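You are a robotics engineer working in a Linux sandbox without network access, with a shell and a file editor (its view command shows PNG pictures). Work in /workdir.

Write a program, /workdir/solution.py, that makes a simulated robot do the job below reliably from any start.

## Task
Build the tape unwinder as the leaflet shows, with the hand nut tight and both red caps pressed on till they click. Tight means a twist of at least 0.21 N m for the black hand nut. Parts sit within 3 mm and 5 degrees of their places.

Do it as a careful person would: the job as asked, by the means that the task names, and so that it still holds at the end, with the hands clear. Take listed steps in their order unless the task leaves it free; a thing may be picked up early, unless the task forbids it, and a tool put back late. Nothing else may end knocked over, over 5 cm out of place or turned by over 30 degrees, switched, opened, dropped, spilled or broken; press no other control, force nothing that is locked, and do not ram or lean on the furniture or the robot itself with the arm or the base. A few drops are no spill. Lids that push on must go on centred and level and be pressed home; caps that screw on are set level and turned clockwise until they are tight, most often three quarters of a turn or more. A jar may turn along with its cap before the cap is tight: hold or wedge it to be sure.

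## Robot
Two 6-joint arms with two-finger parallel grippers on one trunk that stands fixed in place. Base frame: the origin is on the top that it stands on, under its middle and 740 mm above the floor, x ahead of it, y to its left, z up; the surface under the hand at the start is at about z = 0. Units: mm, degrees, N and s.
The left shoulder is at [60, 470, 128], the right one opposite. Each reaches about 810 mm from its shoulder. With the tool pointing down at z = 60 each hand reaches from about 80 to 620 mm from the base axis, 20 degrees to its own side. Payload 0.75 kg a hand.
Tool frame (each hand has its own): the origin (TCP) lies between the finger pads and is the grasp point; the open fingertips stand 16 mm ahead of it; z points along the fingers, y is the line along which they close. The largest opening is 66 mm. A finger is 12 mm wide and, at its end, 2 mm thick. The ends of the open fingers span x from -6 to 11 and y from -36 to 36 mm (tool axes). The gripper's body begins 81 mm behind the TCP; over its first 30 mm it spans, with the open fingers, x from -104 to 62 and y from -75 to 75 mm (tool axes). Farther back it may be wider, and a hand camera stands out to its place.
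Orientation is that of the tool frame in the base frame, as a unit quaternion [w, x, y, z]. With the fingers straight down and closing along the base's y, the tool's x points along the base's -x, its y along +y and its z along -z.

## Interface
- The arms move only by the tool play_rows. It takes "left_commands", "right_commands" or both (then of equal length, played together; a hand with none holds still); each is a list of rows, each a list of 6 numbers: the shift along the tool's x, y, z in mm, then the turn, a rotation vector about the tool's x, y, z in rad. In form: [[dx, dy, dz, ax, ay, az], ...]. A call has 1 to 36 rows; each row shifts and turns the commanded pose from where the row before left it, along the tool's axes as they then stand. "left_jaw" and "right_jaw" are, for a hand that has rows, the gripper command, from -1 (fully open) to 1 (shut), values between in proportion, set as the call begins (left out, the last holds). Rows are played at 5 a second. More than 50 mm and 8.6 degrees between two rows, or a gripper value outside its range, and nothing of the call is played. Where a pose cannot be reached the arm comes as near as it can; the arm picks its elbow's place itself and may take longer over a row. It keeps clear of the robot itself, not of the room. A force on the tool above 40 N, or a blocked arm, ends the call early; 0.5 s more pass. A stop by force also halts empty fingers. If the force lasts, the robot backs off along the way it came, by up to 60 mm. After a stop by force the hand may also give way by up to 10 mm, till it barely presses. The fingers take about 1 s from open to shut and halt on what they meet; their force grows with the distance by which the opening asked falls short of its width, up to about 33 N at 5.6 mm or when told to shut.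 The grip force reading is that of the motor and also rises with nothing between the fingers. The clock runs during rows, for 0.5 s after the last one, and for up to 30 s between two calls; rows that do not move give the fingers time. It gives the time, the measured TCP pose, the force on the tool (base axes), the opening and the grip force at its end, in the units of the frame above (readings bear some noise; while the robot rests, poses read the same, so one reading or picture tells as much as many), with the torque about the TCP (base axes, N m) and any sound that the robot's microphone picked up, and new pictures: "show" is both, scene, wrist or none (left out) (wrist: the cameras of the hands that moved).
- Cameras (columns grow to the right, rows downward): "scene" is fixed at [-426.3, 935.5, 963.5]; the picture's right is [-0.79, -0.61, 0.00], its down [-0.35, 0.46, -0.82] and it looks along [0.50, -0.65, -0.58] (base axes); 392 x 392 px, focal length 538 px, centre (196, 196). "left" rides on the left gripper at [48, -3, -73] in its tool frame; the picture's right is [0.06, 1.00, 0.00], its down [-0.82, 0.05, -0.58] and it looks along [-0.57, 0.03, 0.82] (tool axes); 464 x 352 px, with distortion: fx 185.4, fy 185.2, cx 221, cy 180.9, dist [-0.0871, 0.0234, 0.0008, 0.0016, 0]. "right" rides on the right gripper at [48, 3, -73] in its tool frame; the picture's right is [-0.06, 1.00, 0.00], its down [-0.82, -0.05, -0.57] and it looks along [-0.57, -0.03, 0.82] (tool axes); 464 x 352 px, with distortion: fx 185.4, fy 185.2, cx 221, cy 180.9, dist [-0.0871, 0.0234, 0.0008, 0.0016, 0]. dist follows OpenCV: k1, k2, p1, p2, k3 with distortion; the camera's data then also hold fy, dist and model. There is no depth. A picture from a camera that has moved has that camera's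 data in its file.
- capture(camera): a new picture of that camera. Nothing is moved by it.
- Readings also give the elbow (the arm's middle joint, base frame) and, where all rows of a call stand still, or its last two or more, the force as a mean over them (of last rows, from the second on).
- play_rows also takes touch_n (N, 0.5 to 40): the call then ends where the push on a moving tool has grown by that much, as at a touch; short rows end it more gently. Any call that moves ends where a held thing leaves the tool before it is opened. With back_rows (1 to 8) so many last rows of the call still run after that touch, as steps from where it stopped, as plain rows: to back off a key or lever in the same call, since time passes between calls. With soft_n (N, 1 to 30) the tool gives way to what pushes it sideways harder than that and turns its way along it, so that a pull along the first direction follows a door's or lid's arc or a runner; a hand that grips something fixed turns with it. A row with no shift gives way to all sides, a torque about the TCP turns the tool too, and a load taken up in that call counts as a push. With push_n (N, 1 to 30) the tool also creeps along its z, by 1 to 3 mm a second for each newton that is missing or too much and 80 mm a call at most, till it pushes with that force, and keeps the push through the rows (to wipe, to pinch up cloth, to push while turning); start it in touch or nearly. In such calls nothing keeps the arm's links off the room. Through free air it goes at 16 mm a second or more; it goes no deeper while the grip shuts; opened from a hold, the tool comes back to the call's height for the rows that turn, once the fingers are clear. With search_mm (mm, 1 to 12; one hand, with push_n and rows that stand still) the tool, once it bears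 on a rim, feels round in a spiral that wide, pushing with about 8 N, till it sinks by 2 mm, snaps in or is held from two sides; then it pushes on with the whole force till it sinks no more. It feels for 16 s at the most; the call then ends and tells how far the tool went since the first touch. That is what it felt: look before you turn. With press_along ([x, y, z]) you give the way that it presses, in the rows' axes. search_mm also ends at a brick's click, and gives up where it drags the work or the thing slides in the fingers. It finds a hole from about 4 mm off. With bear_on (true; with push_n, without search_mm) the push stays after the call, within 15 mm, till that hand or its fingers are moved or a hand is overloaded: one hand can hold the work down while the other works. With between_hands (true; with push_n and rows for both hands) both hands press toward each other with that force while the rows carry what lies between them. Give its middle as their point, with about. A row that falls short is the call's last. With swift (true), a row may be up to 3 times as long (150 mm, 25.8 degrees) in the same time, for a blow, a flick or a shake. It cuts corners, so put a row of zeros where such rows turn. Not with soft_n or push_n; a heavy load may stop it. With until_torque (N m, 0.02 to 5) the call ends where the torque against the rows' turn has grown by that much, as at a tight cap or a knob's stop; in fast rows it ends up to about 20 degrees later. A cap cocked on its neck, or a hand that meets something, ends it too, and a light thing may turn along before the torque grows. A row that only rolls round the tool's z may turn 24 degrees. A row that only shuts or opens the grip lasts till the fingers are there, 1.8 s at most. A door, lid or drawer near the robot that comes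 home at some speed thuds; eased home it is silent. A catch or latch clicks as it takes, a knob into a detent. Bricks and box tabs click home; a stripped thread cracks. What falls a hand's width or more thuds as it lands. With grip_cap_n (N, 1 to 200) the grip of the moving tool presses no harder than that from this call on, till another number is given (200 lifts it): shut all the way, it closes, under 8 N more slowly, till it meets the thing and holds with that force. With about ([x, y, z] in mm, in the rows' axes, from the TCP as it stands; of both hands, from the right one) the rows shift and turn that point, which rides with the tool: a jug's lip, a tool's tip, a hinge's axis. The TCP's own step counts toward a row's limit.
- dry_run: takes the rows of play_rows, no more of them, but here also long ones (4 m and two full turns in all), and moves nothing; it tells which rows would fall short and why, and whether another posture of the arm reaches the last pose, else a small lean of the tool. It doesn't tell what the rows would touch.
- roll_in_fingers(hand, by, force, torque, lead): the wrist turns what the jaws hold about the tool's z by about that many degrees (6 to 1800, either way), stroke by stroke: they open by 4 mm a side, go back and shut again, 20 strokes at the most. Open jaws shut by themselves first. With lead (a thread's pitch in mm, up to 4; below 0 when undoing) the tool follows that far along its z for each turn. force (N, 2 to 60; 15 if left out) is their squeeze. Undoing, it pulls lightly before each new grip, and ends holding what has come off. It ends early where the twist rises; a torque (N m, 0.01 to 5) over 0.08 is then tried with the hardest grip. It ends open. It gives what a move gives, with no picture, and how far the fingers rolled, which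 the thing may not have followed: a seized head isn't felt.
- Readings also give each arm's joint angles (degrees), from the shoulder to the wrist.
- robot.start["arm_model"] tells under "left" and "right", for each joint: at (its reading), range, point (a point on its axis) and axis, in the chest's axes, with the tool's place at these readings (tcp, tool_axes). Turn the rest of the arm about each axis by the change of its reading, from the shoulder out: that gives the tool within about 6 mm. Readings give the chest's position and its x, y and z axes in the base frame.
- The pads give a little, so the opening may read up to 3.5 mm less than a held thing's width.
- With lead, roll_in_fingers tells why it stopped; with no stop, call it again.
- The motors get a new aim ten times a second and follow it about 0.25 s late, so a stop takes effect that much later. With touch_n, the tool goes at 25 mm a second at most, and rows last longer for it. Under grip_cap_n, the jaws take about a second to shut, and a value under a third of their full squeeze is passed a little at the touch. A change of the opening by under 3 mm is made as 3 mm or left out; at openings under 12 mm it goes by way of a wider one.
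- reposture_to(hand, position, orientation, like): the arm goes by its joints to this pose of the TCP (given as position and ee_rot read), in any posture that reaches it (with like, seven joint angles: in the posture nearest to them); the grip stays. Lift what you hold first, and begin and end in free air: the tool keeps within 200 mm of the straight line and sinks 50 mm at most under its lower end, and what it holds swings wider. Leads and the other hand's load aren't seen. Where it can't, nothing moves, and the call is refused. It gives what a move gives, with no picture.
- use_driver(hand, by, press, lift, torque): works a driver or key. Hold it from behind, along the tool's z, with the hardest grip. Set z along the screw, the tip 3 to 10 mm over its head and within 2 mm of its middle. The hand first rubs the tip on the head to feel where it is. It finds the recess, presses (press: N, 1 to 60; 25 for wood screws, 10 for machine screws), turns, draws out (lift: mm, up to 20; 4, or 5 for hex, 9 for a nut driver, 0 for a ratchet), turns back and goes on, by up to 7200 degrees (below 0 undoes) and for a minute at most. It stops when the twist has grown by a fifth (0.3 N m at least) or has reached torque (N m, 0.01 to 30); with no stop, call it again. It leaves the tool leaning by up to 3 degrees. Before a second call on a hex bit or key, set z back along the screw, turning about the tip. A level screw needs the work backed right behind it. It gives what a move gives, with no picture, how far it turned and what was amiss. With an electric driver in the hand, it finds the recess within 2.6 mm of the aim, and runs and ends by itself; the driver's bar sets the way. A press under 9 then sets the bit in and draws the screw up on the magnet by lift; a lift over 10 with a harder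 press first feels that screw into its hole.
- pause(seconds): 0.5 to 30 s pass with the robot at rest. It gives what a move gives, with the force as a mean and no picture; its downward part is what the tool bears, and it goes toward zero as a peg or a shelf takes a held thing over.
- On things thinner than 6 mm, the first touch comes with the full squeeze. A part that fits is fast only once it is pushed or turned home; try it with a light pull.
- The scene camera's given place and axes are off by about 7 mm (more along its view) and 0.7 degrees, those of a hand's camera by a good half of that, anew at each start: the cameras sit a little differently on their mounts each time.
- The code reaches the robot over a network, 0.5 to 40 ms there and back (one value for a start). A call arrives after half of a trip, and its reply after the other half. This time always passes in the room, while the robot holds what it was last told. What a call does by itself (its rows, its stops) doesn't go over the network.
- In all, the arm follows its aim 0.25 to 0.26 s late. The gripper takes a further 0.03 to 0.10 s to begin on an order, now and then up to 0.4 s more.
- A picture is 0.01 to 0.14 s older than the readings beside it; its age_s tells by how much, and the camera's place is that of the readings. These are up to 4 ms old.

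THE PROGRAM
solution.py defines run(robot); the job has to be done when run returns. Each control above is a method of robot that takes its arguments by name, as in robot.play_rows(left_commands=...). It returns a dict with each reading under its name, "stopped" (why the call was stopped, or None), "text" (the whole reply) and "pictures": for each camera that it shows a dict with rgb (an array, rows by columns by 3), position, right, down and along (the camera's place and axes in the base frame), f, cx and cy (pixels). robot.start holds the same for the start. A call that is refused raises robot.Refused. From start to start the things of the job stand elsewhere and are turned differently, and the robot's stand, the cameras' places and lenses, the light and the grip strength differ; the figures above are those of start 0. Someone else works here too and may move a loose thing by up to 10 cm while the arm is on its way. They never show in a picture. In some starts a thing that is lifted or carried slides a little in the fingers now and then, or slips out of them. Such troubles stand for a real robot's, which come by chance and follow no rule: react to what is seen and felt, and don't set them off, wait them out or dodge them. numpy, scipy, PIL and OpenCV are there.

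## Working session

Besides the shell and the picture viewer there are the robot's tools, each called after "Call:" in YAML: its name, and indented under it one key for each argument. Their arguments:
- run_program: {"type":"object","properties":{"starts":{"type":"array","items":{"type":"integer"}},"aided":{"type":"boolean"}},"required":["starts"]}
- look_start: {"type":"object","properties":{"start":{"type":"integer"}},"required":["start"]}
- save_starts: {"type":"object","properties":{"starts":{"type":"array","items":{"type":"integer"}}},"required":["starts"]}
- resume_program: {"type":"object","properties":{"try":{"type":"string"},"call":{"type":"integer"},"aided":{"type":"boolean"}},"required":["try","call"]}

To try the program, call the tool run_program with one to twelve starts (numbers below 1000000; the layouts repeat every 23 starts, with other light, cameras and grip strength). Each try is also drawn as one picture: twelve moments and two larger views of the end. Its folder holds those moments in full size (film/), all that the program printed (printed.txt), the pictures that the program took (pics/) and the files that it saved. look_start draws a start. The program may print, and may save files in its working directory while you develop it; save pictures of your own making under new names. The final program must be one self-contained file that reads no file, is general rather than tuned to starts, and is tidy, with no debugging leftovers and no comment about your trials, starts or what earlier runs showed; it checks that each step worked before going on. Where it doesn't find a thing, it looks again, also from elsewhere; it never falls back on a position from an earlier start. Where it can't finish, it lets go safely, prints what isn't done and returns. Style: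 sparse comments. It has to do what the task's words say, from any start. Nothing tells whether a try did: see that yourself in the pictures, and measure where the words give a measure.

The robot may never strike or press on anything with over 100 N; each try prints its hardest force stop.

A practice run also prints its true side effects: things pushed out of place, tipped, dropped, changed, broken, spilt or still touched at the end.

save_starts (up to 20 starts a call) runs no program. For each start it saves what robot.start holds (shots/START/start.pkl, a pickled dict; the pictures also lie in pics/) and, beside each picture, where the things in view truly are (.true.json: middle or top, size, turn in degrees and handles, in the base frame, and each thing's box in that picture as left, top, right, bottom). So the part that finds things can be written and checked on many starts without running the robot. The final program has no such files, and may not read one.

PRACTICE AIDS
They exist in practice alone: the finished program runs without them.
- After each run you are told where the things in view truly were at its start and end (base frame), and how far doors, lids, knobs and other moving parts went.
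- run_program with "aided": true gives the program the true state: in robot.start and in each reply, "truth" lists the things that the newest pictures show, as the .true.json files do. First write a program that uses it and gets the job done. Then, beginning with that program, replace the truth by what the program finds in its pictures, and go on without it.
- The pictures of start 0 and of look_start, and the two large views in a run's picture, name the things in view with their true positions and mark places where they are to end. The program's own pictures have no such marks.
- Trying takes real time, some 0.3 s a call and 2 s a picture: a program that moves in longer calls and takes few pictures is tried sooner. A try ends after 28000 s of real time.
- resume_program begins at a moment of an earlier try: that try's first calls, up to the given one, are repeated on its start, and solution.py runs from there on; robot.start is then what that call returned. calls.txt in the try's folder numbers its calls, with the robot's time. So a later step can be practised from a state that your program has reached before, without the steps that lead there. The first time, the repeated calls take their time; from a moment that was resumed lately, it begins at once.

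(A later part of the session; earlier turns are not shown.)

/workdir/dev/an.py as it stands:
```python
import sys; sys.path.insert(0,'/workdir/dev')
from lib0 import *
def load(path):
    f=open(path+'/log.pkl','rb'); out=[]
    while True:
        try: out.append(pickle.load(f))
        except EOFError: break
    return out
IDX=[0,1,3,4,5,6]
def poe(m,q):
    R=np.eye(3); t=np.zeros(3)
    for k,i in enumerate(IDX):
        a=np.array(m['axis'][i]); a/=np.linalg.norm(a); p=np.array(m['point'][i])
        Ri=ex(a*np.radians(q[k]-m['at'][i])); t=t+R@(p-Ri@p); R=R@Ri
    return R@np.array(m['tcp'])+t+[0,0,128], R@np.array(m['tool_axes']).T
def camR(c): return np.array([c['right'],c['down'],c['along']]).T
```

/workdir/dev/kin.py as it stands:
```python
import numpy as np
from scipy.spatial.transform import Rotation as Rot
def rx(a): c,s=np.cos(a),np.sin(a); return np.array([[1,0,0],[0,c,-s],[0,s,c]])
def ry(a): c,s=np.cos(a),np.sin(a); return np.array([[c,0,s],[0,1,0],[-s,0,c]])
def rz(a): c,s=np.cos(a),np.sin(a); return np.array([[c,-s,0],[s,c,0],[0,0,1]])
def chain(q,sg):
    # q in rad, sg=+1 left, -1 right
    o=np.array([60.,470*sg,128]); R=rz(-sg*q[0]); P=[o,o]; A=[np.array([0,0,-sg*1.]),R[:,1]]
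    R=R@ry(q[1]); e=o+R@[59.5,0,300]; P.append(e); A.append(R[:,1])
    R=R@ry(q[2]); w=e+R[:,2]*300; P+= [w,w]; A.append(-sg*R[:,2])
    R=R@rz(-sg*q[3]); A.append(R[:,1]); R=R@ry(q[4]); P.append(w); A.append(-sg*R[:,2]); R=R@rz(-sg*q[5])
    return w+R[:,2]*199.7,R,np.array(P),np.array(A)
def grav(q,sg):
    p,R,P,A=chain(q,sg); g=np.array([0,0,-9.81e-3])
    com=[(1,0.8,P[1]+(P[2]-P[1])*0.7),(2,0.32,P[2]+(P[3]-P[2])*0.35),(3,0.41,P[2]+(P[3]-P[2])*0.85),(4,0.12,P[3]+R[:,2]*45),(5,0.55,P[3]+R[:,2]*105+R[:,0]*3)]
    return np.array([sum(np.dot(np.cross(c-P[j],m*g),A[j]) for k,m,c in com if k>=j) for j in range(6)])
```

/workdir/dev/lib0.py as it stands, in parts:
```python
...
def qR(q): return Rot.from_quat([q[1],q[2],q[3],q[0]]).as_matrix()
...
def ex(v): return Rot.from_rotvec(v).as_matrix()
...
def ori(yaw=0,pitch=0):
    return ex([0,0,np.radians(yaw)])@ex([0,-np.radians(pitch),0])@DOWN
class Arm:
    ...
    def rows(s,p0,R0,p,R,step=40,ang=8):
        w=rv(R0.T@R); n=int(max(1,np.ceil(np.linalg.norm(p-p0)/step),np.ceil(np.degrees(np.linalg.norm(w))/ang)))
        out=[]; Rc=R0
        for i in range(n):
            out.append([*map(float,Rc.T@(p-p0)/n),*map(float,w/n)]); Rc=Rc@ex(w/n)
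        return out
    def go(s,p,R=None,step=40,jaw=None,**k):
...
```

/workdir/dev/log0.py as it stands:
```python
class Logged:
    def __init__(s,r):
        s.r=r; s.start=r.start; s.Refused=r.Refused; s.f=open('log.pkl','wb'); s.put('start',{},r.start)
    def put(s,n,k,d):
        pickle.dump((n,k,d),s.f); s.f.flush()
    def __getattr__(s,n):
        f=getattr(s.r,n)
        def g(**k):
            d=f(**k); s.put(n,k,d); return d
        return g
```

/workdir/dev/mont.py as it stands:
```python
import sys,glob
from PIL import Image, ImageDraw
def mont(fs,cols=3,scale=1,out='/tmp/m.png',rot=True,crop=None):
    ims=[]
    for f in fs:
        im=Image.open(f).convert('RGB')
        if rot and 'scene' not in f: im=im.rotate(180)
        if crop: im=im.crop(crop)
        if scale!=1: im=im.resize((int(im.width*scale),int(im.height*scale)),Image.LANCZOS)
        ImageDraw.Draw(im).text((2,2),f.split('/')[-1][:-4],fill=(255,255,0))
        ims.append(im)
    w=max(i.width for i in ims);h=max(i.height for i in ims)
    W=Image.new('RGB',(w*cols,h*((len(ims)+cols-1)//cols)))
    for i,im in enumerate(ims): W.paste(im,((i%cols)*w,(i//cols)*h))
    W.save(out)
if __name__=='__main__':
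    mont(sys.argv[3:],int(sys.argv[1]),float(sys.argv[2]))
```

```bash
cd /workdir; cat >> dev/kin.py <<'E'
L1=np.hypot(59.5,300); B1=np.arctan2(59.5,300)
def ik(p,R,sg,near=None):
    w=p-R[:,2]*199.7-[60,470*sg,128]; yaw=np.arctan2(w[1],w[0]); r=np.hypot(w[0],w[1]); D=np.hypot(r,w[2])
    c=(D*D-L1*L1-300**2)/(2*L1*300)
    if abs(c)>1: return None
    el=np.arccos(c); a=np.arctan2(r,w[2])-np.arctan2(300*np.sin(el),L1+300*np.cos(el))
    q1=a-B1; q2=el+B1; M=(rz(yaw)@ry(q1+q2)).T@R
    q4=np.arccos(np.clip(M[2,2],-1,1)); q3=np.arctan2(M[1,2],M[0,2]); q5=np.arctan2(M[2,1],-M[2,0])
    return np.array([-sg*yaw,q1,q2,-sg*q3,q4,-sg*q5])
def jac(q,sg):
    p,R,P,A=chain(q,sg); return np.r_[np.cross(A,p-P).T,A.T]
E
cat > /tmp/t.py <<'E'
import sys; sys.path.insert(0,'/workdir/dev')
from an import *
from kin import *
for run in ['runs/006_start0','runs/006_start2']:
  L=load(run); s=L[0][2]
  for h,sg in [('left',1),('right',-1)]:
    p=np.array(s[h+'_position']); R=qR(s[h+'_ee_rot']); qc0=ik(p,R,sg); D=[];T=[];S=[];G=[];Q=[]
    for n,k,d in L[1:]:
        if h+'_commands' not in k: continue
        for r in k[h+'_commands']:
            qp=ik(p,R,sg); p=p+R@r[:3]; R=R@ex(r[3:])
        qc=ik(p,R,sg); q=np.radians(d[h+'_joint angles'])[IDX]
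        J=jac(q,sg); J[:3]/=1000; tau=J.T@np.r_[d[h+'_wrist_force'],d[h+'_moment']]
        D.append(np.degrees(qc-q)); T.append(tau); S.append(np.degrees(qc-qp)); G.append(grav(q,sg)); Q.append(np.degrees(q))
    D,T,S,G,Q=map(np.array,(D,T,S,G,Q))
    print(run,h)
    for j in range(6):
        m=abs(S[:,j])>1.5; A=np.c_[np.sign(S[m,j]),np.ones(m.sum())]; c=np.linalg.lstsq(A,D[m,j],rcond=None)[0]; c2=np.linalg.lstsq(A,T[m,j],rcond=None)[0]
        B=np.c_[T[:,j],np.ones(len(T)),G[:,j]-G[:,j].mean()]; c3=np.linalg.lstsq(B,D[:,j],rcond=None)[0]
        print('  j',j,m.sum(),'dead,bias',c,'rms %.2f'%np.std(A@c-D[m,j]),'| torque',c2,'rms %.2f'%np.std(A@c2-T[m,j]),'| D~T',c3,'rms %.2f'%np.std(B@c3-D[:,j]))
    if h=='right' and '0' in run[-1]:
        for i in range(8,22): print(S[i],D[i],T[i])
E
python3 /tmp/t.py
```

```text
runs/006_start0 left
  j 0 35 dead,bias [ 0.04 -0.13] rms 0.18 | torque [-0.16  0.08] rms 0.28 | D~T [-0.1  -0.08  0.  ] rms 0.18
  j 1 34 dead,bias [ 0.59 -0.57] rms 0.27 | torque [0.25 0.4 ] rms 0.56 | D~T [ 0.06 -0.51  0.22] rms 0.57
  j 2 41 dead,bias [ 0.55 -0.24] rms 0.36 | torque [-2.7   0.11] rms 0.60 | D~T [-0.19 -0.2  -0.32] rms 0.34
  j 3 25 dead,bias [0.43 0.69] rms 0.16 | torque [-0.14  0.05] rms 0.16 | D~T [-0.22  0.65 -2.92] rms 0.24
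  j 4 34 dead,bias [ 0.31 -0.14] rms 0.26 | torque [ 0.99 -0.07] rms 1.28 | D~T [ 0.07 -0.09 -0.78] rms 0.33
  j 5 44 dead,bias [ 0.23 -0.31] rms 0.24 | torque [ 0.01 -0.01] rms 0.03 | D~T [ 1.69 -0.28 43.53] rms 0.30
runs/006_start0 right
  j 0 36 dead,bias [ 0.16 -0.26] rms 0.22 | torque [-0.04 -0.07] rms 0.28 | D~T [-0.   -0.27  0.  ] rms 0.23
  j 1 39 dead,bias [ 0.5  -0.33] rms 0.28 | torque [0.39 0.34] rms 0.53 | D~T [ 0.12 -0.31  0.05] rms 0.51
  j 2 43 dead,bias [ 0.57 -0.02] rms 0.29 | torque [-2.69  0.21] rms 0.61 | D~T [-0.19  0.02 -0.59] rms 0.29
  j 3 17 dead,bias [0.31 0.62] rms 0.23 | torque [-0.12  0.03] rms 0.12 | D~T [-0.55  0.57 -1.27] rms 0.24
  j 4 27 dead,bias [ 0.44 -0.31] rms 0.19 | torque [ 0.66 -0.25] rms 1.49 | D~T [ 0.03 -0.19 -2.02] rms 0.31
  j 5 46 dead,bias [ 0.3  -0.32] rms 0.31 | torque [ 0.01 -0.  ] rms 0.03 | D~T [  1.72  -0.33 102.51] rms 0.36
[ 0.26 -6.11  5.41 -0.13  1.92 -6.01] [-0.19 -0.55  0.39  0.49  0.21 -0.14] [ 0.19 -0.06 -2.27 -0.04 -1.53  0.04]
[ 1.95  4.89 -5.77 -2.43 -1.27  7.31] [-0.27  0.2  -0.8   0.4  -0.47  0.09] [-0.45  1.34  3.34  0.3   2.04 -0.02]
[-1.07  3.21 -2.42  0.37 -0.56  6.33] [-0.46  0.02 -0.95  0.89 -0.28 -0.13] [-0.66  0.13  2.66 -0.08  2.14 -0.06]
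[-2.05 -2.28  2.05 -0.49  3.44 -9.03] [-0.39 -0.7   0.61  0.62  0.03 -0.33] [ 0.4   0.21 -2.64  0.35 -1.99  0.  ]
[-0.6   3.74 -3.85 -2.39 -1.26  6.56] [-0.17  0.26 -0.83  0.17 -0.18  0.2 ] [-0.75  0.78  3.08  0.13  2.11 -0.01]
[ -8.15  -1.46   1.62   6.03   3.55 -14.7 ] [-0.34 -0.88  0.57  0.58  0.43 -0.64] [-0.56  0.   -2.52 -0.03 -1.89 -0.05]
[ 2.21  5.25 -7.26  0.36  3.75  9.52] [ 0.04 -0.24  0.01  0.58 -0.37  0.29] [-0.02  1.24  3.43 -0.16  2.06  0.01]
[ 1.46 -5.31  4.26 -0.01 -0.27 -5.62] [-0.59 -0.34  0.3   0.87 -0.45 -1.36] [ 0.16 -0.06 -2.03  0.1  -0.99 -0.02]
[-3.9   6.84 -9.58  1.1   4.64 -4.16] [-0.16  0.7  -1.21  0.66  0.51 -0.41] [ 0.66  0.79  3.   -0.05  1.57 -0.03]
[  2.36   8.16 -11.08  -2.11   5.89   8.03] [ 0.05 -0.34  0.41  0.13 -0.24  0.33] [-0.44  1.85  4.1   0.08  2.76 -0.03]
[ 4.26 -4.15  6.05 -2.4  -6.22  9.54] [-0.2  -1.74  0.96  0.25 -0.84  0.22] [ 0.19 -0.49 -3.85 -0.14 -2.72  0.02]
[ -6.64  -3.75   2.39   1.38   3.6  -12.97] [-0.54 -0.55  0.42  0.69  0.34 -0.89] [ 0.07 -0.24 -2.64  0.11 -1.8   0.01]
[ 3.83  5.12 -5.34  0.25  1.33 11.01] [-0.22  0.14 -0.59  0.62 -0.28 -0.07] [-0.22  0.63  2.96 -0.02  1.57  0.02]
[ -4.69   1.23  -2.     2.48   0.62 -12.85] [-0.44  0.18 -0.32  0.94  0.12 -0.73] [ 0.18  0.48  2.89 -0.16  1.58 -0.02]
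runs/006_start2 left
  j 0 36 dead,bias [-0.01 -0.  ] rms 0.34 | torque [-0.19 -0.01] rms 0.32 | D~T [0.08 0.   0.  ] rms 0.29
  j 1 33 dead,bias [0.59 0.35] rms 0.25 | torque [0.2  0.29] rms 0.55 | D~T [0.03 0.34 0.25] rms 0.54
  j 2 38 dead,bias [ 0.56 -0.48] rms 0.25 | torque [-2.62  0.09] rms 0.57 | D~T [-0.19 -0.46 -1.15] rms 0.24
  j 3 24 dead,bias [0.18 0.01] rms 0.31 | torque [-0.06  0.02] rms 0.16 | D~T [-0.37  0.03 -0.01] rms 0.30
  j 4 30 dead,bias [0.37 0.25] rms 0.16 | torque [0.86 0.12] rms 1.09 | D~T [ 0.1   0.27 -0.45] rms 0.27
  j 5 47 dead,bias [ 0.11 -0.05] rms 0.38 | torque [ 0. -0.] rms 0.03 | D~T [ -4.27  -0.11 -17.38] rms 0.35
runs/006_start2 right
  j 0 35 dead,bias [ 0.07 -0.1 ] rms 0.17 | torque [-0.08 -0.06] rms 0.32 | D~T [-0.04 -0.1   0.  ] rms 0.17
  j 1 38 dead,bias [ 0.5  -0.25] rms 0.25 | torque [0.42 0.38] rms 0.52 | D~T [ 0.14 -0.2   0.08] rms 0.49
  j 2 45 dead,bias [ 0.44 -0.15] rms 0.34 | torque [-2.72  0.14] rms 0.65 | D~T [-0.14 -0.15 -0.88] rms 0.33
  j 3 19 dead,bias [0.27 0.16] rms 0.20 | torque [-0.11  0.06] rms 0.12 | D~T [-0.6   0.18 -0.62] rms 0.24
  j 4 29 dead,bias [ 0.4 -0.1] rms 0.29 | torque [0.38 0.26] rms 1.54 | D~T [-0.   -0.01 -1.94] rms 0.34
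  j 5 48 dead,bias [0.23 0.06] rms 0.24 | torque [0.01 0.01] rms 0.03 | D~T [2.57 0.06 0.54] rms 0.30
```

```bash
cd /workdir; cat > dev/e4.py <<'E'
def run(robot):
    robot=Logged(robot)
    L=Arm(robot,'left'); Rr=Arm(robot,'right')
    import builtins
    for A,sg,p,yaw in [(Rr,-1,[300,-60,150],50),(L,1,[330,330,100],-10)]:
        A.go(np.array(p)+[0,0,100],ori(yaw)); A.go(p,ori(yaw))
        q=ik(A.cp,A.cR,sg)
        for step,n in [(0.2,9),(-0.2,12),(0.1,18),(-0.5,5),(2,2),(-2,2),(0,2)]:
            for i in range(n):
                q=q+np.radians(step)*np.array([1,1,-1,1,1,1]); pp,R,_,_=chain(q,sg); A.go(pp,R)
        A.go([300,sg*300,250],ori())
    Rr.go([300,-60,230],ori(90,55))
    for yaw,j in [(90,-1),(90,0),(0,-1),(0,1),(45,-1)]:
        L.go([300,110,260],ori(yaw-90),jaw=j)
        Rr.go(Rr.cp,show='wrist')
E
sed -i 's/^        print(s.side,.t.*$/        pass/' dev/lib0.py
cat dev/lib0.py dev/kin.py dev/log0.py dev/e4.py > solution.py
```

```text
(no output)
```

Call:
run_program:
  starts: [2]
  aided: true

```text
start 2: the program ran to its end; ended at 99 s after 117 calls; force stops 0; side effects: none; picture: runs/007_start2/film.png
truly, at the start (base frame, mm): unwinder base middle [256.0, 3.0, 55.0], turned -87.0 degrees; cork brake ring middle [228.0, 384.0, 14.0], turned 7.0 degrees; blue flange middle [248.0, 229.0, 22.0], turned -12.0 degrees; film roll middle [360.0, 457.0, 22.0], turned -162.0 degrees; black flange middle [487.0, -394.0, 20.0], turned -40.0 degrees; spacer collar middle [366.0, 100.0, 6.0], turned 81.0 degrees; guide roller middle [375.0, -143.0, 24.0], turned -3.0 degrees; guide roller middle [447.0, -24.0, 16.0], turned -81.0 degrees; black hand nut middle [320.0, -186.0, 17.0], turned -165.0 degrees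; post cap middle [270.0, -458.0, 8.0], turned -138.0 degrees; post cap middle [282.0, -345.0, 16.0], turned -89.0 degrees; roller kit board middle [351.0, -275.0, 4.0], turned -89.0 degrees; leaflet middle [604.0, 11.0, 133.0], turned -88.0 degrees; flange kit board middle [323.0, 311.0, 4.0], turned -99.0 degrees
truly, at the end (base frame, mm): unwinder base middle [256.0, 3.0, 55.0], turned -87.0 degrees; cork brake ring middle [228.0, 384.0, 14.0], turned 7.0 degrees; blue flange middle [248.0, 229.0, 22.0], turned -12.0 degrees; film roll middle [360.0, 457.0, 22.0], turned -162.0 degrees; black flange middle [487.0, -394.0, 20.0], turned -40.0 degrees; spacer collar middle [366.0, 100.0, 6.0], turned 81.0 degrees; guide roller middle [375.0, -143.0, 24.0], turned -3.0 degrees; guide roller middle [447.0, -24.0, 16.0], turned -81.0 degrees; black hand nut middle [320.0, -186.0, 17.0], turned -165.0 degrees; post cap middle [270.0, -458.0, 8.0], turned -138.0 degrees; post cap middle [282.0, -345.0, 16.0], turned -89.0 degrees; flange kit board middle [323.0, 311.0, 4.0], turned -99.0 degrees; leaflet middle [604.0, 11.0, 133.0], turned -88.0 degrees; roller kit board middle [351.0, -275.0, 4.0], turned -89.0 degrees
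```

```bash
cd /workdir; python3 -c "import matplotlib" ; cat > dev/plot.py <<'E'
import numpy as np, cv2
COL=[(200,0,0),(0,0,220),(0,150,0),(0,140,255),(160,0,160),(0,0,0)]
def plot(series,w=300,h=220,title=''):
    img=np.full((h,w,3),255,np.uint8)
    X=np.concatenate([np.asarray(s[0],float) for s in series]); Y=np.concatenate([np.asarray(s[1],float) for s in series])
    x0,x1,y0,y1=X.min(),X.max()+1e-9,Y.min(),Y.max()+1e-9
    for k,(x,y) in enumerate(series):
        P=np.c_[30+(np.array(x)-x0)/(x1-x0)*(w-40),h-20-(np.array(y)-y0)/(y1-y0)*(h-40)].astype(np.int32)
        cv2.polylines(img,[P],False,COL[k%6],1,cv2.LINE_AA)
        for p in P: cv2.circle(img,tuple(map(int,p)),1,COL[k%6],-1)
    for t,p in [(title,(60,12)),('%.1f'%y1,(0,22)),('%.1f'%y0,(0,h-20)),('%.1f'%x0,(25,h-4)),('%.1f'%x1,(w-40,h-4))]: cv2.putText(img,t,p,0,0.38,(0,0,0),1,cv2.LINE_AA)
    return img
E
cat > /tmp/t.py <<'E'
import sys; sys.path.insert(0,'/workdir/dev')
from an import *
from kin import *
from plot import *
L=load('runs/007_start2'); s=L[0][2]; rows=[]
for h,sg in [('right',-1),('left',1)]:
    p=np.array(s[h+'_position']); R=qR(s[h+'_ee_rot']); C=[];Q=[]
    for n,k,d in L[1:]:
        if h+'_commands' not in k: continue
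        for r in k[h+'_commands']: p=p+R@r[:3]; R=R@ex(r[3:])
        C.append(np.degrees(ik(p,R,sg))); Q.append(np.array(d[h+'_joint angles'])[IDX])
    C=np.array(C)[1:52];Q=np.array(Q)[1:52]; n=np.arange(len(C))
    rows.append(np.hstack([plot([(n,C[:,j]-Q[0,j]),(n,Q[:,j]-Q[0,j])],title=f'{h} j{j}') for j in range(6)]))
cv2.imwrite('/tmp/m.png',np.vstack(rows))
E
python3 /tmp/t.py; python3 - <<'E'
import sys,glob; sys.path.insert(0,'/workdir/dev')
from mont import mont
mont(sorted(glob.glob('/workdir/runs/007_start2/pics/*right.png'))[1:5],4,1,'/tmp/m2.png')
E
```

```text
Traceback (most recent call last):
  File "<string>", line 1, in <module>
    import matplotlib
ModuleNotFoundError: No module named 'matplotlib'
```

View /tmp/m.png

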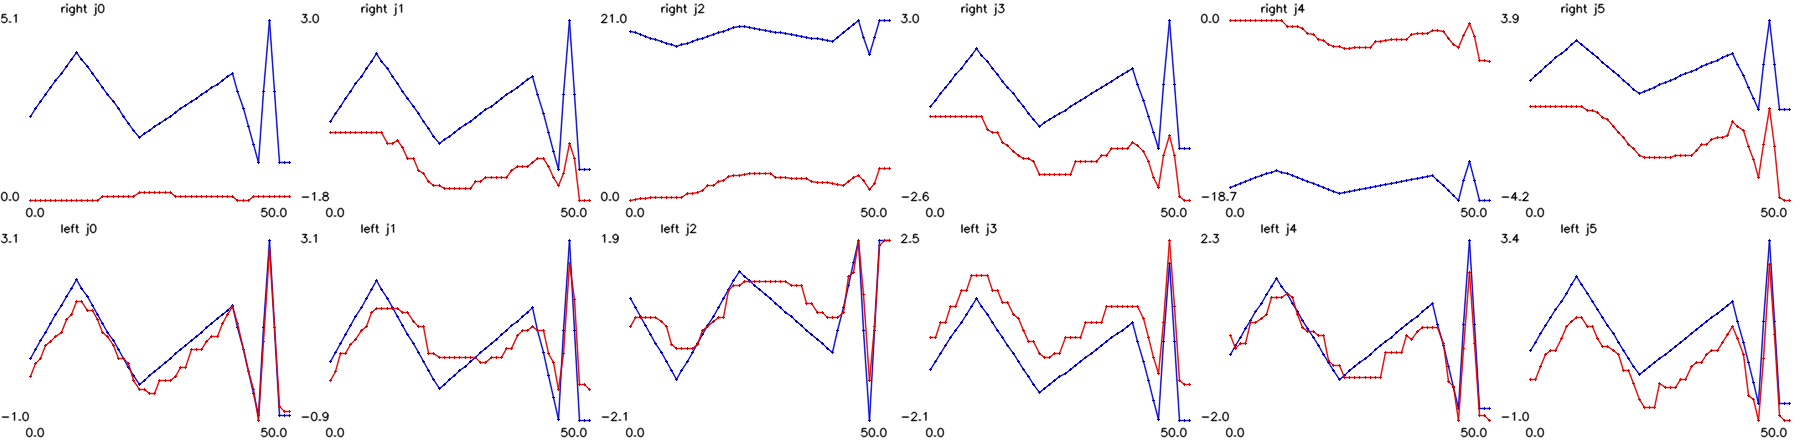

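View /tmp/m2.png

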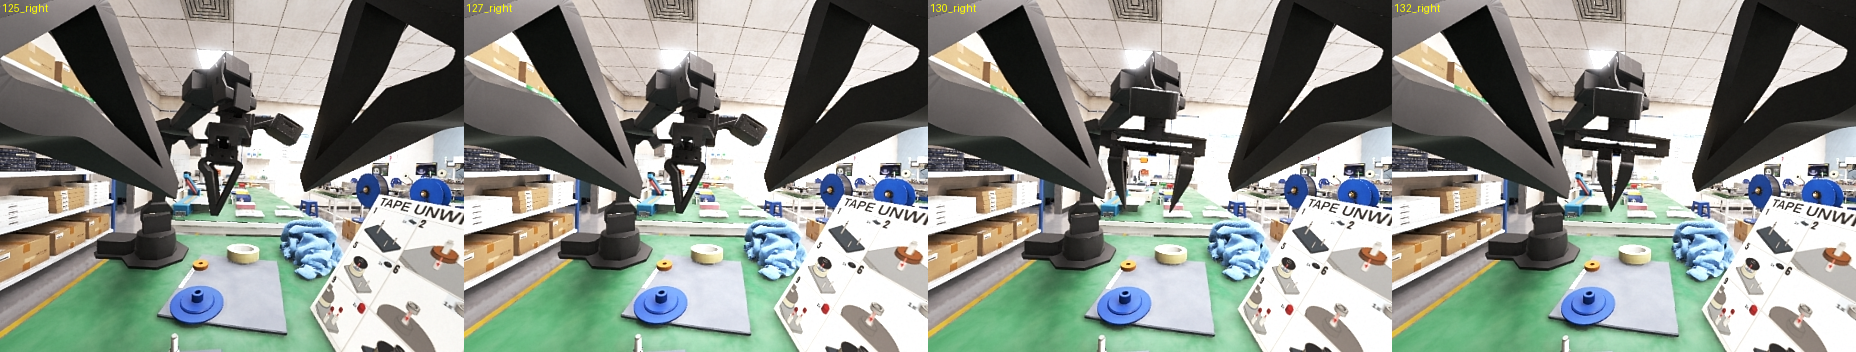

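```bash
cd /workdir; cat > /tmp/t.py <<'E'
import sys; sys.path.insert(0,'/workdir/dev')
from an import *
rows=[]
for run,h in [('runs/006_start2','left'),('runs/006_start0','right')]:
    L=[d for n,k,d in load(run)[1:] if h+'_jaw' in k]
    r=[]
    for d in (L[4],L[1],L[3]):
        im=d['pictures'][h]['rgb'][::-1,::-1][60:240,140:345]; im=(255*(im/255.)**0.55).astype(np.uint8)
        r.append(cv2.resize(im,None,fx=3,fy=3,interpolation=cv2.INTER_CUBIC))
    rows.append(np.hstack(r))
cv2.imwrite('/tmp/m.png',np.vstack(rows)[...,::-1])
E
python3 /tmp/t.py
```

```text
(no output)
```

View /tmp/m.png

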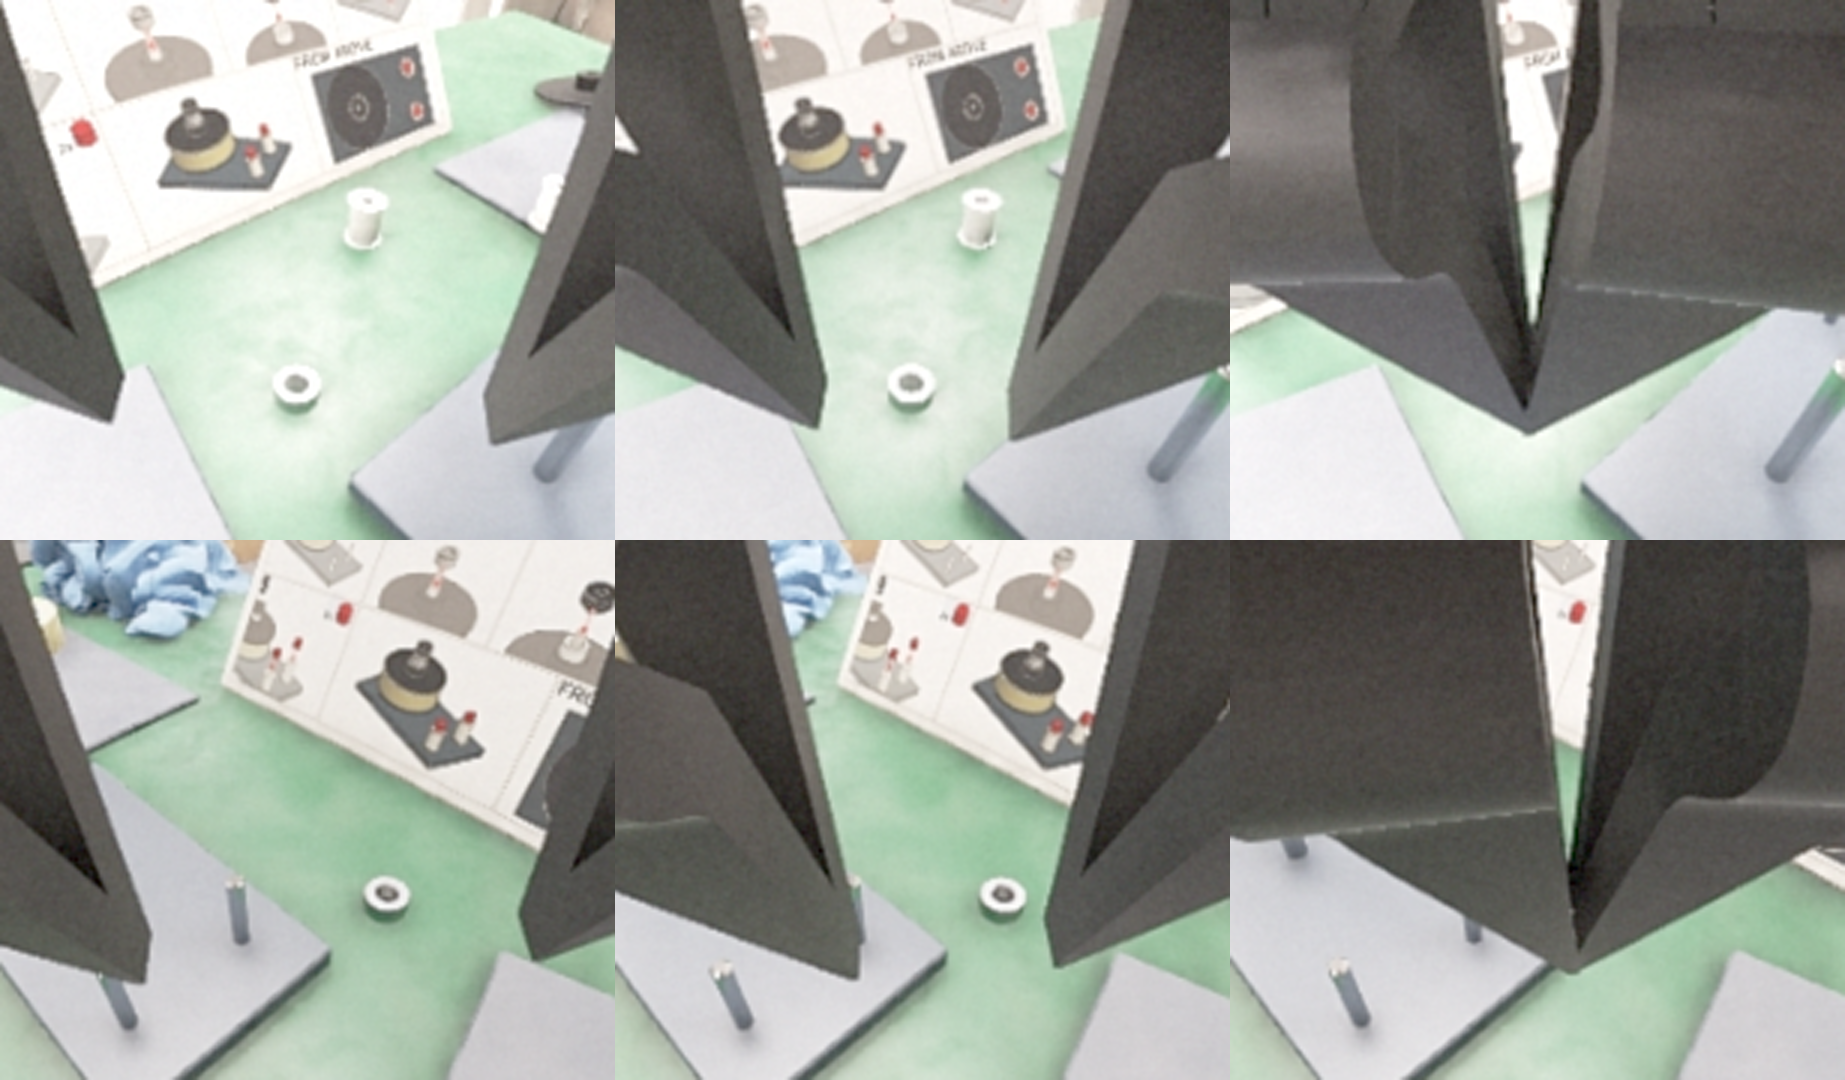

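```bash
mkdir -p /workdir/src; cd /workdir; cat > src/a_geom.py <<'E'
"""Builds the tape unwinder: cork ring, blue flange, film roll, black flange, spacer, hand nut,
two guide rollers and two caps. All positions come from the hand cameras."""
import itertools

import cv2
import numpy as np
from scipy.spatial.transform import Rotation

UP = np.array([0.0, 0.0, 1.0])
TOOL_DOWN = np.diag([-1.0, 1.0, -1.0])
rad = np.radians


class Trouble(Exception):
    """A step did not work out."""


def norm(v):
    return np.linalg.norm(v, axis=-1)


def unit(v):
    return v / np.maximum(norm(v), 1e-12)[..., None]


def turn(vector):
    return Rotation.from_rotvec(vector).as_matrix()


def turn_vector(matrix):
    return Rotation.from_matrix(matrix).as_rotvec()


def rot_x(a):
    c, s = np.cos(a), np.sin(a)
    return np.array([[1, 0, 0], [0, c, -s], [0, s, c]])


def rot_y(a):
    c, s = np.cos(a), np.sin(a)
    return np.array([[c, 0, s], [0, 1, 0], [-s, 0, c]])


def rot_z(a):
    c, s = np.cos(a), np.sin(a)
    return np.array([[c, -s, 0], [s, c, 0], [0, 0, 1]])


def heading(v):
    return np.arctan2(v[1], v[0])


def angle_between(a, b):
    return np.degrees(np.arccos(np.clip(np.dot(a, b), -1, 1)))


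def frame_along(axis):
    """The least turn that takes z to the axis."""
    side = np.cross(UP, axis)
    if norm(side) < 1e-9:
        return np.eye(3) if axis[2] > 0 else TOOL_DOWN.copy()
    return turn(unit(side) * np.arctan2(norm(side), axis[2]))


def tool_frame(yaw, pitch=0.0, roll=0.0):
    """Fingers down, then pitched up toward the heading `yaw`."""
    return rot_z(yaw) @ rot_y(-pitch) @ rot_x(roll) @ TOOL_DOWN


class Kinematics:
    """A six-joint arm with a spherical wrist, measured out from the robot's own arm model."""
    JOINTS = [0, 1, 3, 4, 5, 6]

    def __init__(self, start, side):
        model = start["arm_model"][side]
        points = np.array(model["point"])
        self.limits = rad(model["range"])[self.JOINTS]
        self.spin = np.sign(model["axis"][0][2])
        self.shoulder = points[1] + [0, 0, round(start["chest position"][2])]
        upper = points[3] - points[1]
        self.upper = norm(upper)
        self.fore = norm(points[5] - points[3])
        self.hand = norm(model["tcp"] - points[5])
        self.crank = np.arctan2(np.dot(upper, np.cross(model["axis"][1], UP)), upper[2]) - rad(model["at"][1])

    def chain(self, q):
        """Tool position and axes, then a point on each joint and its axis."""
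        waist = rot_z(self.spin * q[0])
        elbow = self.shoulder + waist @ rot_y(q[1] + self.crank)[:, 2] * self.upper
        fore = waist @ rot_y(q[1] + q[2])
        wrist = elbow + fore[:, 2] * self.fore
        rolled = fore @ rot_z(self.spin * q[3])
        tool = rolled @ rot_y(q[4]) @ rot_z(self.spin * q[5])
        points = np.array([self.shoulder, self.shoulder, elbow, wrist, wrist, wrist])
        axes = np.array([self.spin * UP, waist[:, 1], waist[:, 1], self.spin * fore[:, 2], rolled[:, 1],
                         self.spin * tool[:, 2]])
        return wrist + tool[:, 2] * self.hand, tool, points, axes

    def pose(self, q):
        return self.chain(q)[:2]

    def jacobian(self, q, at=None):
        p, _, points, axes = self.chain(q)
        return np.vstack([np.cross(axes, (p if at is None else at) - points).T, axes.T])

    def place_wrist(self, wrist):
        """The first three joints for this wrist position, or None."""
        w = wrist - self.shoulder
        c = (w @ w - self.upper ** 2 - self.fore ** 2) / (2 * self.upper * self.fore)
        if abs(c) >= 1:
            return None
        bend = np.arccos(c)
        lean = np.arctan2(norm(w[:2]), w[2]) - np.arctan2(self.fore * np.sin(bend), self.upper + self.fore * c)
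        return np.array([self.spin * heading(w), lean - self.crank, bend + self.crank])

    def solve(self, p, R):
        q = self.place_wrist(p - R[:, 2] * self.hand)
        if q is None:
            return None
        m = (rot_z(self.spin * q[0]) @ rot_y(q[1] + q[2])).T @ R
        return np.r_[q, self.spin * heading(m[:, 2]), np.arccos(np.clip(m[2, 2], -1, 1)),
                     self.spin * np.arctan2(m[2, 1], -m[2, 0])]

    def comfortable(self, q):
        margin = rad(5)
        return (q is not None and np.all(q > self.limits[:, 0] + margin) and np.all(q < self.limits[:, 1] - margin)
                and q[2] - self.crank > rad(20) and q[4] > rad(12) and abs(q[3]) < rad(100))

    def sweep(self, q0, q1, count):
        """Joint angles on the way, with the wrist going round the shoulder and the tool keeping its slope."""
        ends = []
        for q in (q0, q1):
            w = self.chain(q)[2][3] - self.shoulder
            ends.append(np.array([norm(w[:2]), heading(w), w[2], q[3], q[1] + q[2] + q[4], q[5]]))
        path = []
        for t in np.arange(1, count + 1) / count:
            r, a, z, roll, slope, spin = ends[0] + (ends[1] - ends[0]) * t
            q = self.place_wrist(self.shoulder + [r * np.cos(a), r * np.sin(a), z])
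            path.append(np.r_[q, roll, slope - q[1] - q[2], spin])
        return path
E
cat > dev/arm0.py <<'E'
import pickle
class Arm0:
    def __init__(s,robot,side):
        s.r=robot; s.side=side; s.k=Kinematics(robot.start,side); s.cmd=s.read(robot.start)
    def read(s,d):
        s.d=d; s.q=rad(d[s.side+'_joint angles'])[s.k.JOINTS]; return s.q
    def play(s,path,still=0,jaw=None,**k):
        rows=[]; p,R=s.k.pose(s.cmd)
        for q in path:
            p2,R2=s.k.pose(q); rows.append([*map(float,R.T@(p2-p)),*map(float,turn_vector(R.T@R2))]); p,R=p2,R2
        rows+=[[0.]*6]*still
        if jaw is not None: k[s.side+'_jaw']=jaw
        while len(rows)>36:
            s.r.play_rows(**{s.side+'_commands':rows[:30]}); rows=rows[30:]
        d=s.r.play_rows(**{s.side+'_commands':rows},**k)
        if path: s.cmd=path[-1]
        s.read(d); return d
    def to(s,q,**k):
        n=1
        while True:
            path=s.k.sweep(s.cmd,q,n); P=[s.k.pose(x) for x in [s.cmd]+path]
            if all(norm(a[0]-b[0])<45 and norm(turn_vector(a[1].T@b[1]))<rad(8) for a,b in zip(P,P[1:])): break
            n+=1
        return s.play(path,**k)
SURVEY=[ # reach, azimuth toward the middle, height, yaw, pitch, roll
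 (330,20,210,25,25,0),(440,45,190,-45,20,12),(300,65,230,-50,30,-15),(400,68,170,-25,10,15),(450,20,180,50,15,-10),(230,35,170,0,15,10),
 (200,-15,200,0,-8,0),(210,40,200,0,-10,0),(210,92,200,-10,-8,0),(350,80,200,-15,-10,0),(350,45,200,15,-10,0),(340,0,200,-10,-10,0),
 (470,-5,200,0,-5,0),(460,28,200,-15,-5,0),(470,52,200,10,-5,0),(540,60,200,0,12,0)]
def survey_q(k,e):
    r,az,z,yaw,pitch,roll=e; a=k.spin*rad(az)
    return k.solve(np.array([k.shoulder[0]+r*np.cos(a),k.shoulder[1]+r*np.sin(a),z]),tool_frame(a+k.spin*rad(yaw),rad(pitch),rad(roll)))
E
cat > dev/e5.py <<'E'
def run(robot):
    robot=Logged(robot)
    L=Arm0(robot,'left'); R=Arm0(robot,'right')
    park=(260,0,260,0,0,0)
    R.to(survey_q(R.k,park))
    for A in (L,R):
        for e in SURVEY:
            d=A.to(survey_q(A.k,e),still=2,show='wrist')
            if d['stopped'] or np.abs(A.q-A.cmd).max()>rad(2.5): print(A.side,e,d['stopped'],np.degrees(A.q-A.cmd).round(1))
        A.to(survey_q(A.k,(300,0,150,0,-10,0)),still=2,show='wrist')
        A.play([],still=5,jaw=0.2,show='wrist')
        A.to(survey_q(A.k,park),jaw=-1)
E
cat src/a_geom.py dev/arm0.py dev/log0.py dev/e5.py > solution.py
python3 - <<'E'
import pickle,numpy as np
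np.set_printoptions(precision=1,suppress=True)
exec(open('/workdir/solution.py').read())
for i in (0,1,5):
  s=pickle.load(open(f'/workdir/shots/{i}/start.pkl','rb'))
  for h in ('left','right'):
    k=Kinematics(s,h); print(k.shoulder,'%.2f %.2f %.2f %.3f'%(k.upper,k.fore,k.hand,np.degrees(k.crank)),k.pose(rad(s[h+'_joint angles'])[k.JOINTS])[0]-s[h+'_position'])
for e in SURVEY:
    q=survey_q(k,e); print(e,np.degrees(q),k.comfortable(q),k.pose(q)[0])
E
```

```text
[ 60. 470. 128.] 305.83 300.00 199.82 11.230 [-0.3  0.3 -0.3]
[  60. -470.  128.] 305.89 299.89 199.71 11.235 [ 0.1 -0.  -0.3]
[ 60. 470. 128.] 305.86 300.00 199.73 11.225 [ 0.  -0.1 -0.4]
[  60. -470.  128.] 305.87 300.02 199.82 11.220 [-0.2  0.  -0.3]
[ 60. 470. 128.] 305.89 300.05 199.71 11.215 [-0.6 -0.1  0.3]
[  60. -470.  128.] 305.90 300.04 199.72 11.224 [ 0.2  0.1 -0.3]
(330, 20, 210, 25, 25, 0) [ 12.  -19.  116.7  15.1  61.8 -37.8] True [ 370.1 -357.1  210. ]
(440, 45, 190, -45, 20, 12) [47.8  1.7 98.4 -7.4 57.7 48.4] True [ 371.1 -158.9  190. ]
(300, 65, 230, -50, 30, -15) [ 86.1 -11.3 108.3 -32.7  89.1  77.5] True [ 186.8 -198.1  230. ]
(400, 68, 170, -25, 10, 15) [ 62.6  -0.4 103.6  12.2  62.9  14.1] True [209.8 -99.1 170. ]
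(450, 20, 180, 50, 15, -10) [ 17.6   6.9  92.5   6.2  63.7 -53. ] True [ 482.9 -316.1  180. ]
(230, 35, 170, 0, 15, 10) [ 24.  -32.9 132.9  13.7  67.7 -16.1] True [ 248.4 -338.1  170. ]
(200, -15, 200, 0, -8, 0) [-15.  -24.6 119.9   0.   92.7   0. ] True [ 253.2 -521.8  200. ]
(210, 40, 200, 0, -10, 0) [ 40.  -21.3 117.5   0.   93.8  -0. ] True [ 220.9 -335.   200. ]
(210, 92, 200, -10, -8, 0) [ 90.8 -22.7 118.5   1.2  92.2   8.8] True [  52.7 -260.1  200. ]
(350, 80, 200, -15, -10, 0) [78.7  4.8 90.   2.4 94.9 13.7] True [ 120.8 -125.3  200. ]
(350, 45, 200, 15, -10, 0) [ 46.3   4.8  90.   -2.4  94.9 -13.7] True [ 307.5 -222.5  200. ]
(340, 0, 200, -10, -10, 0) [-0.9  3.1 92.3  1.6 94.6  9.1] True [ 400. -470.  200.]
(470, -5, 200, 0, -5, 0) [ -5.   26.9  57.3  -0.  100.8  -0. ] True [ 528.2 -511.   200. ]
(460, 28, 200, -15, -5, 0) [27.5 24.3 61.6  1.3 99.  14.6] True [ 466.2 -254.   200. ]
(470, 52, 200, 10, -5, 0) [ 52.4  26.8  57.4  -0.9 100.7  -9.8] True [349.4 -99.6 200. ]
(540, 60, 200, 0, 12, 0) [60.  29.8 53.3 -0.  85.   0. ] True [330.   -2.3 200. ]
```

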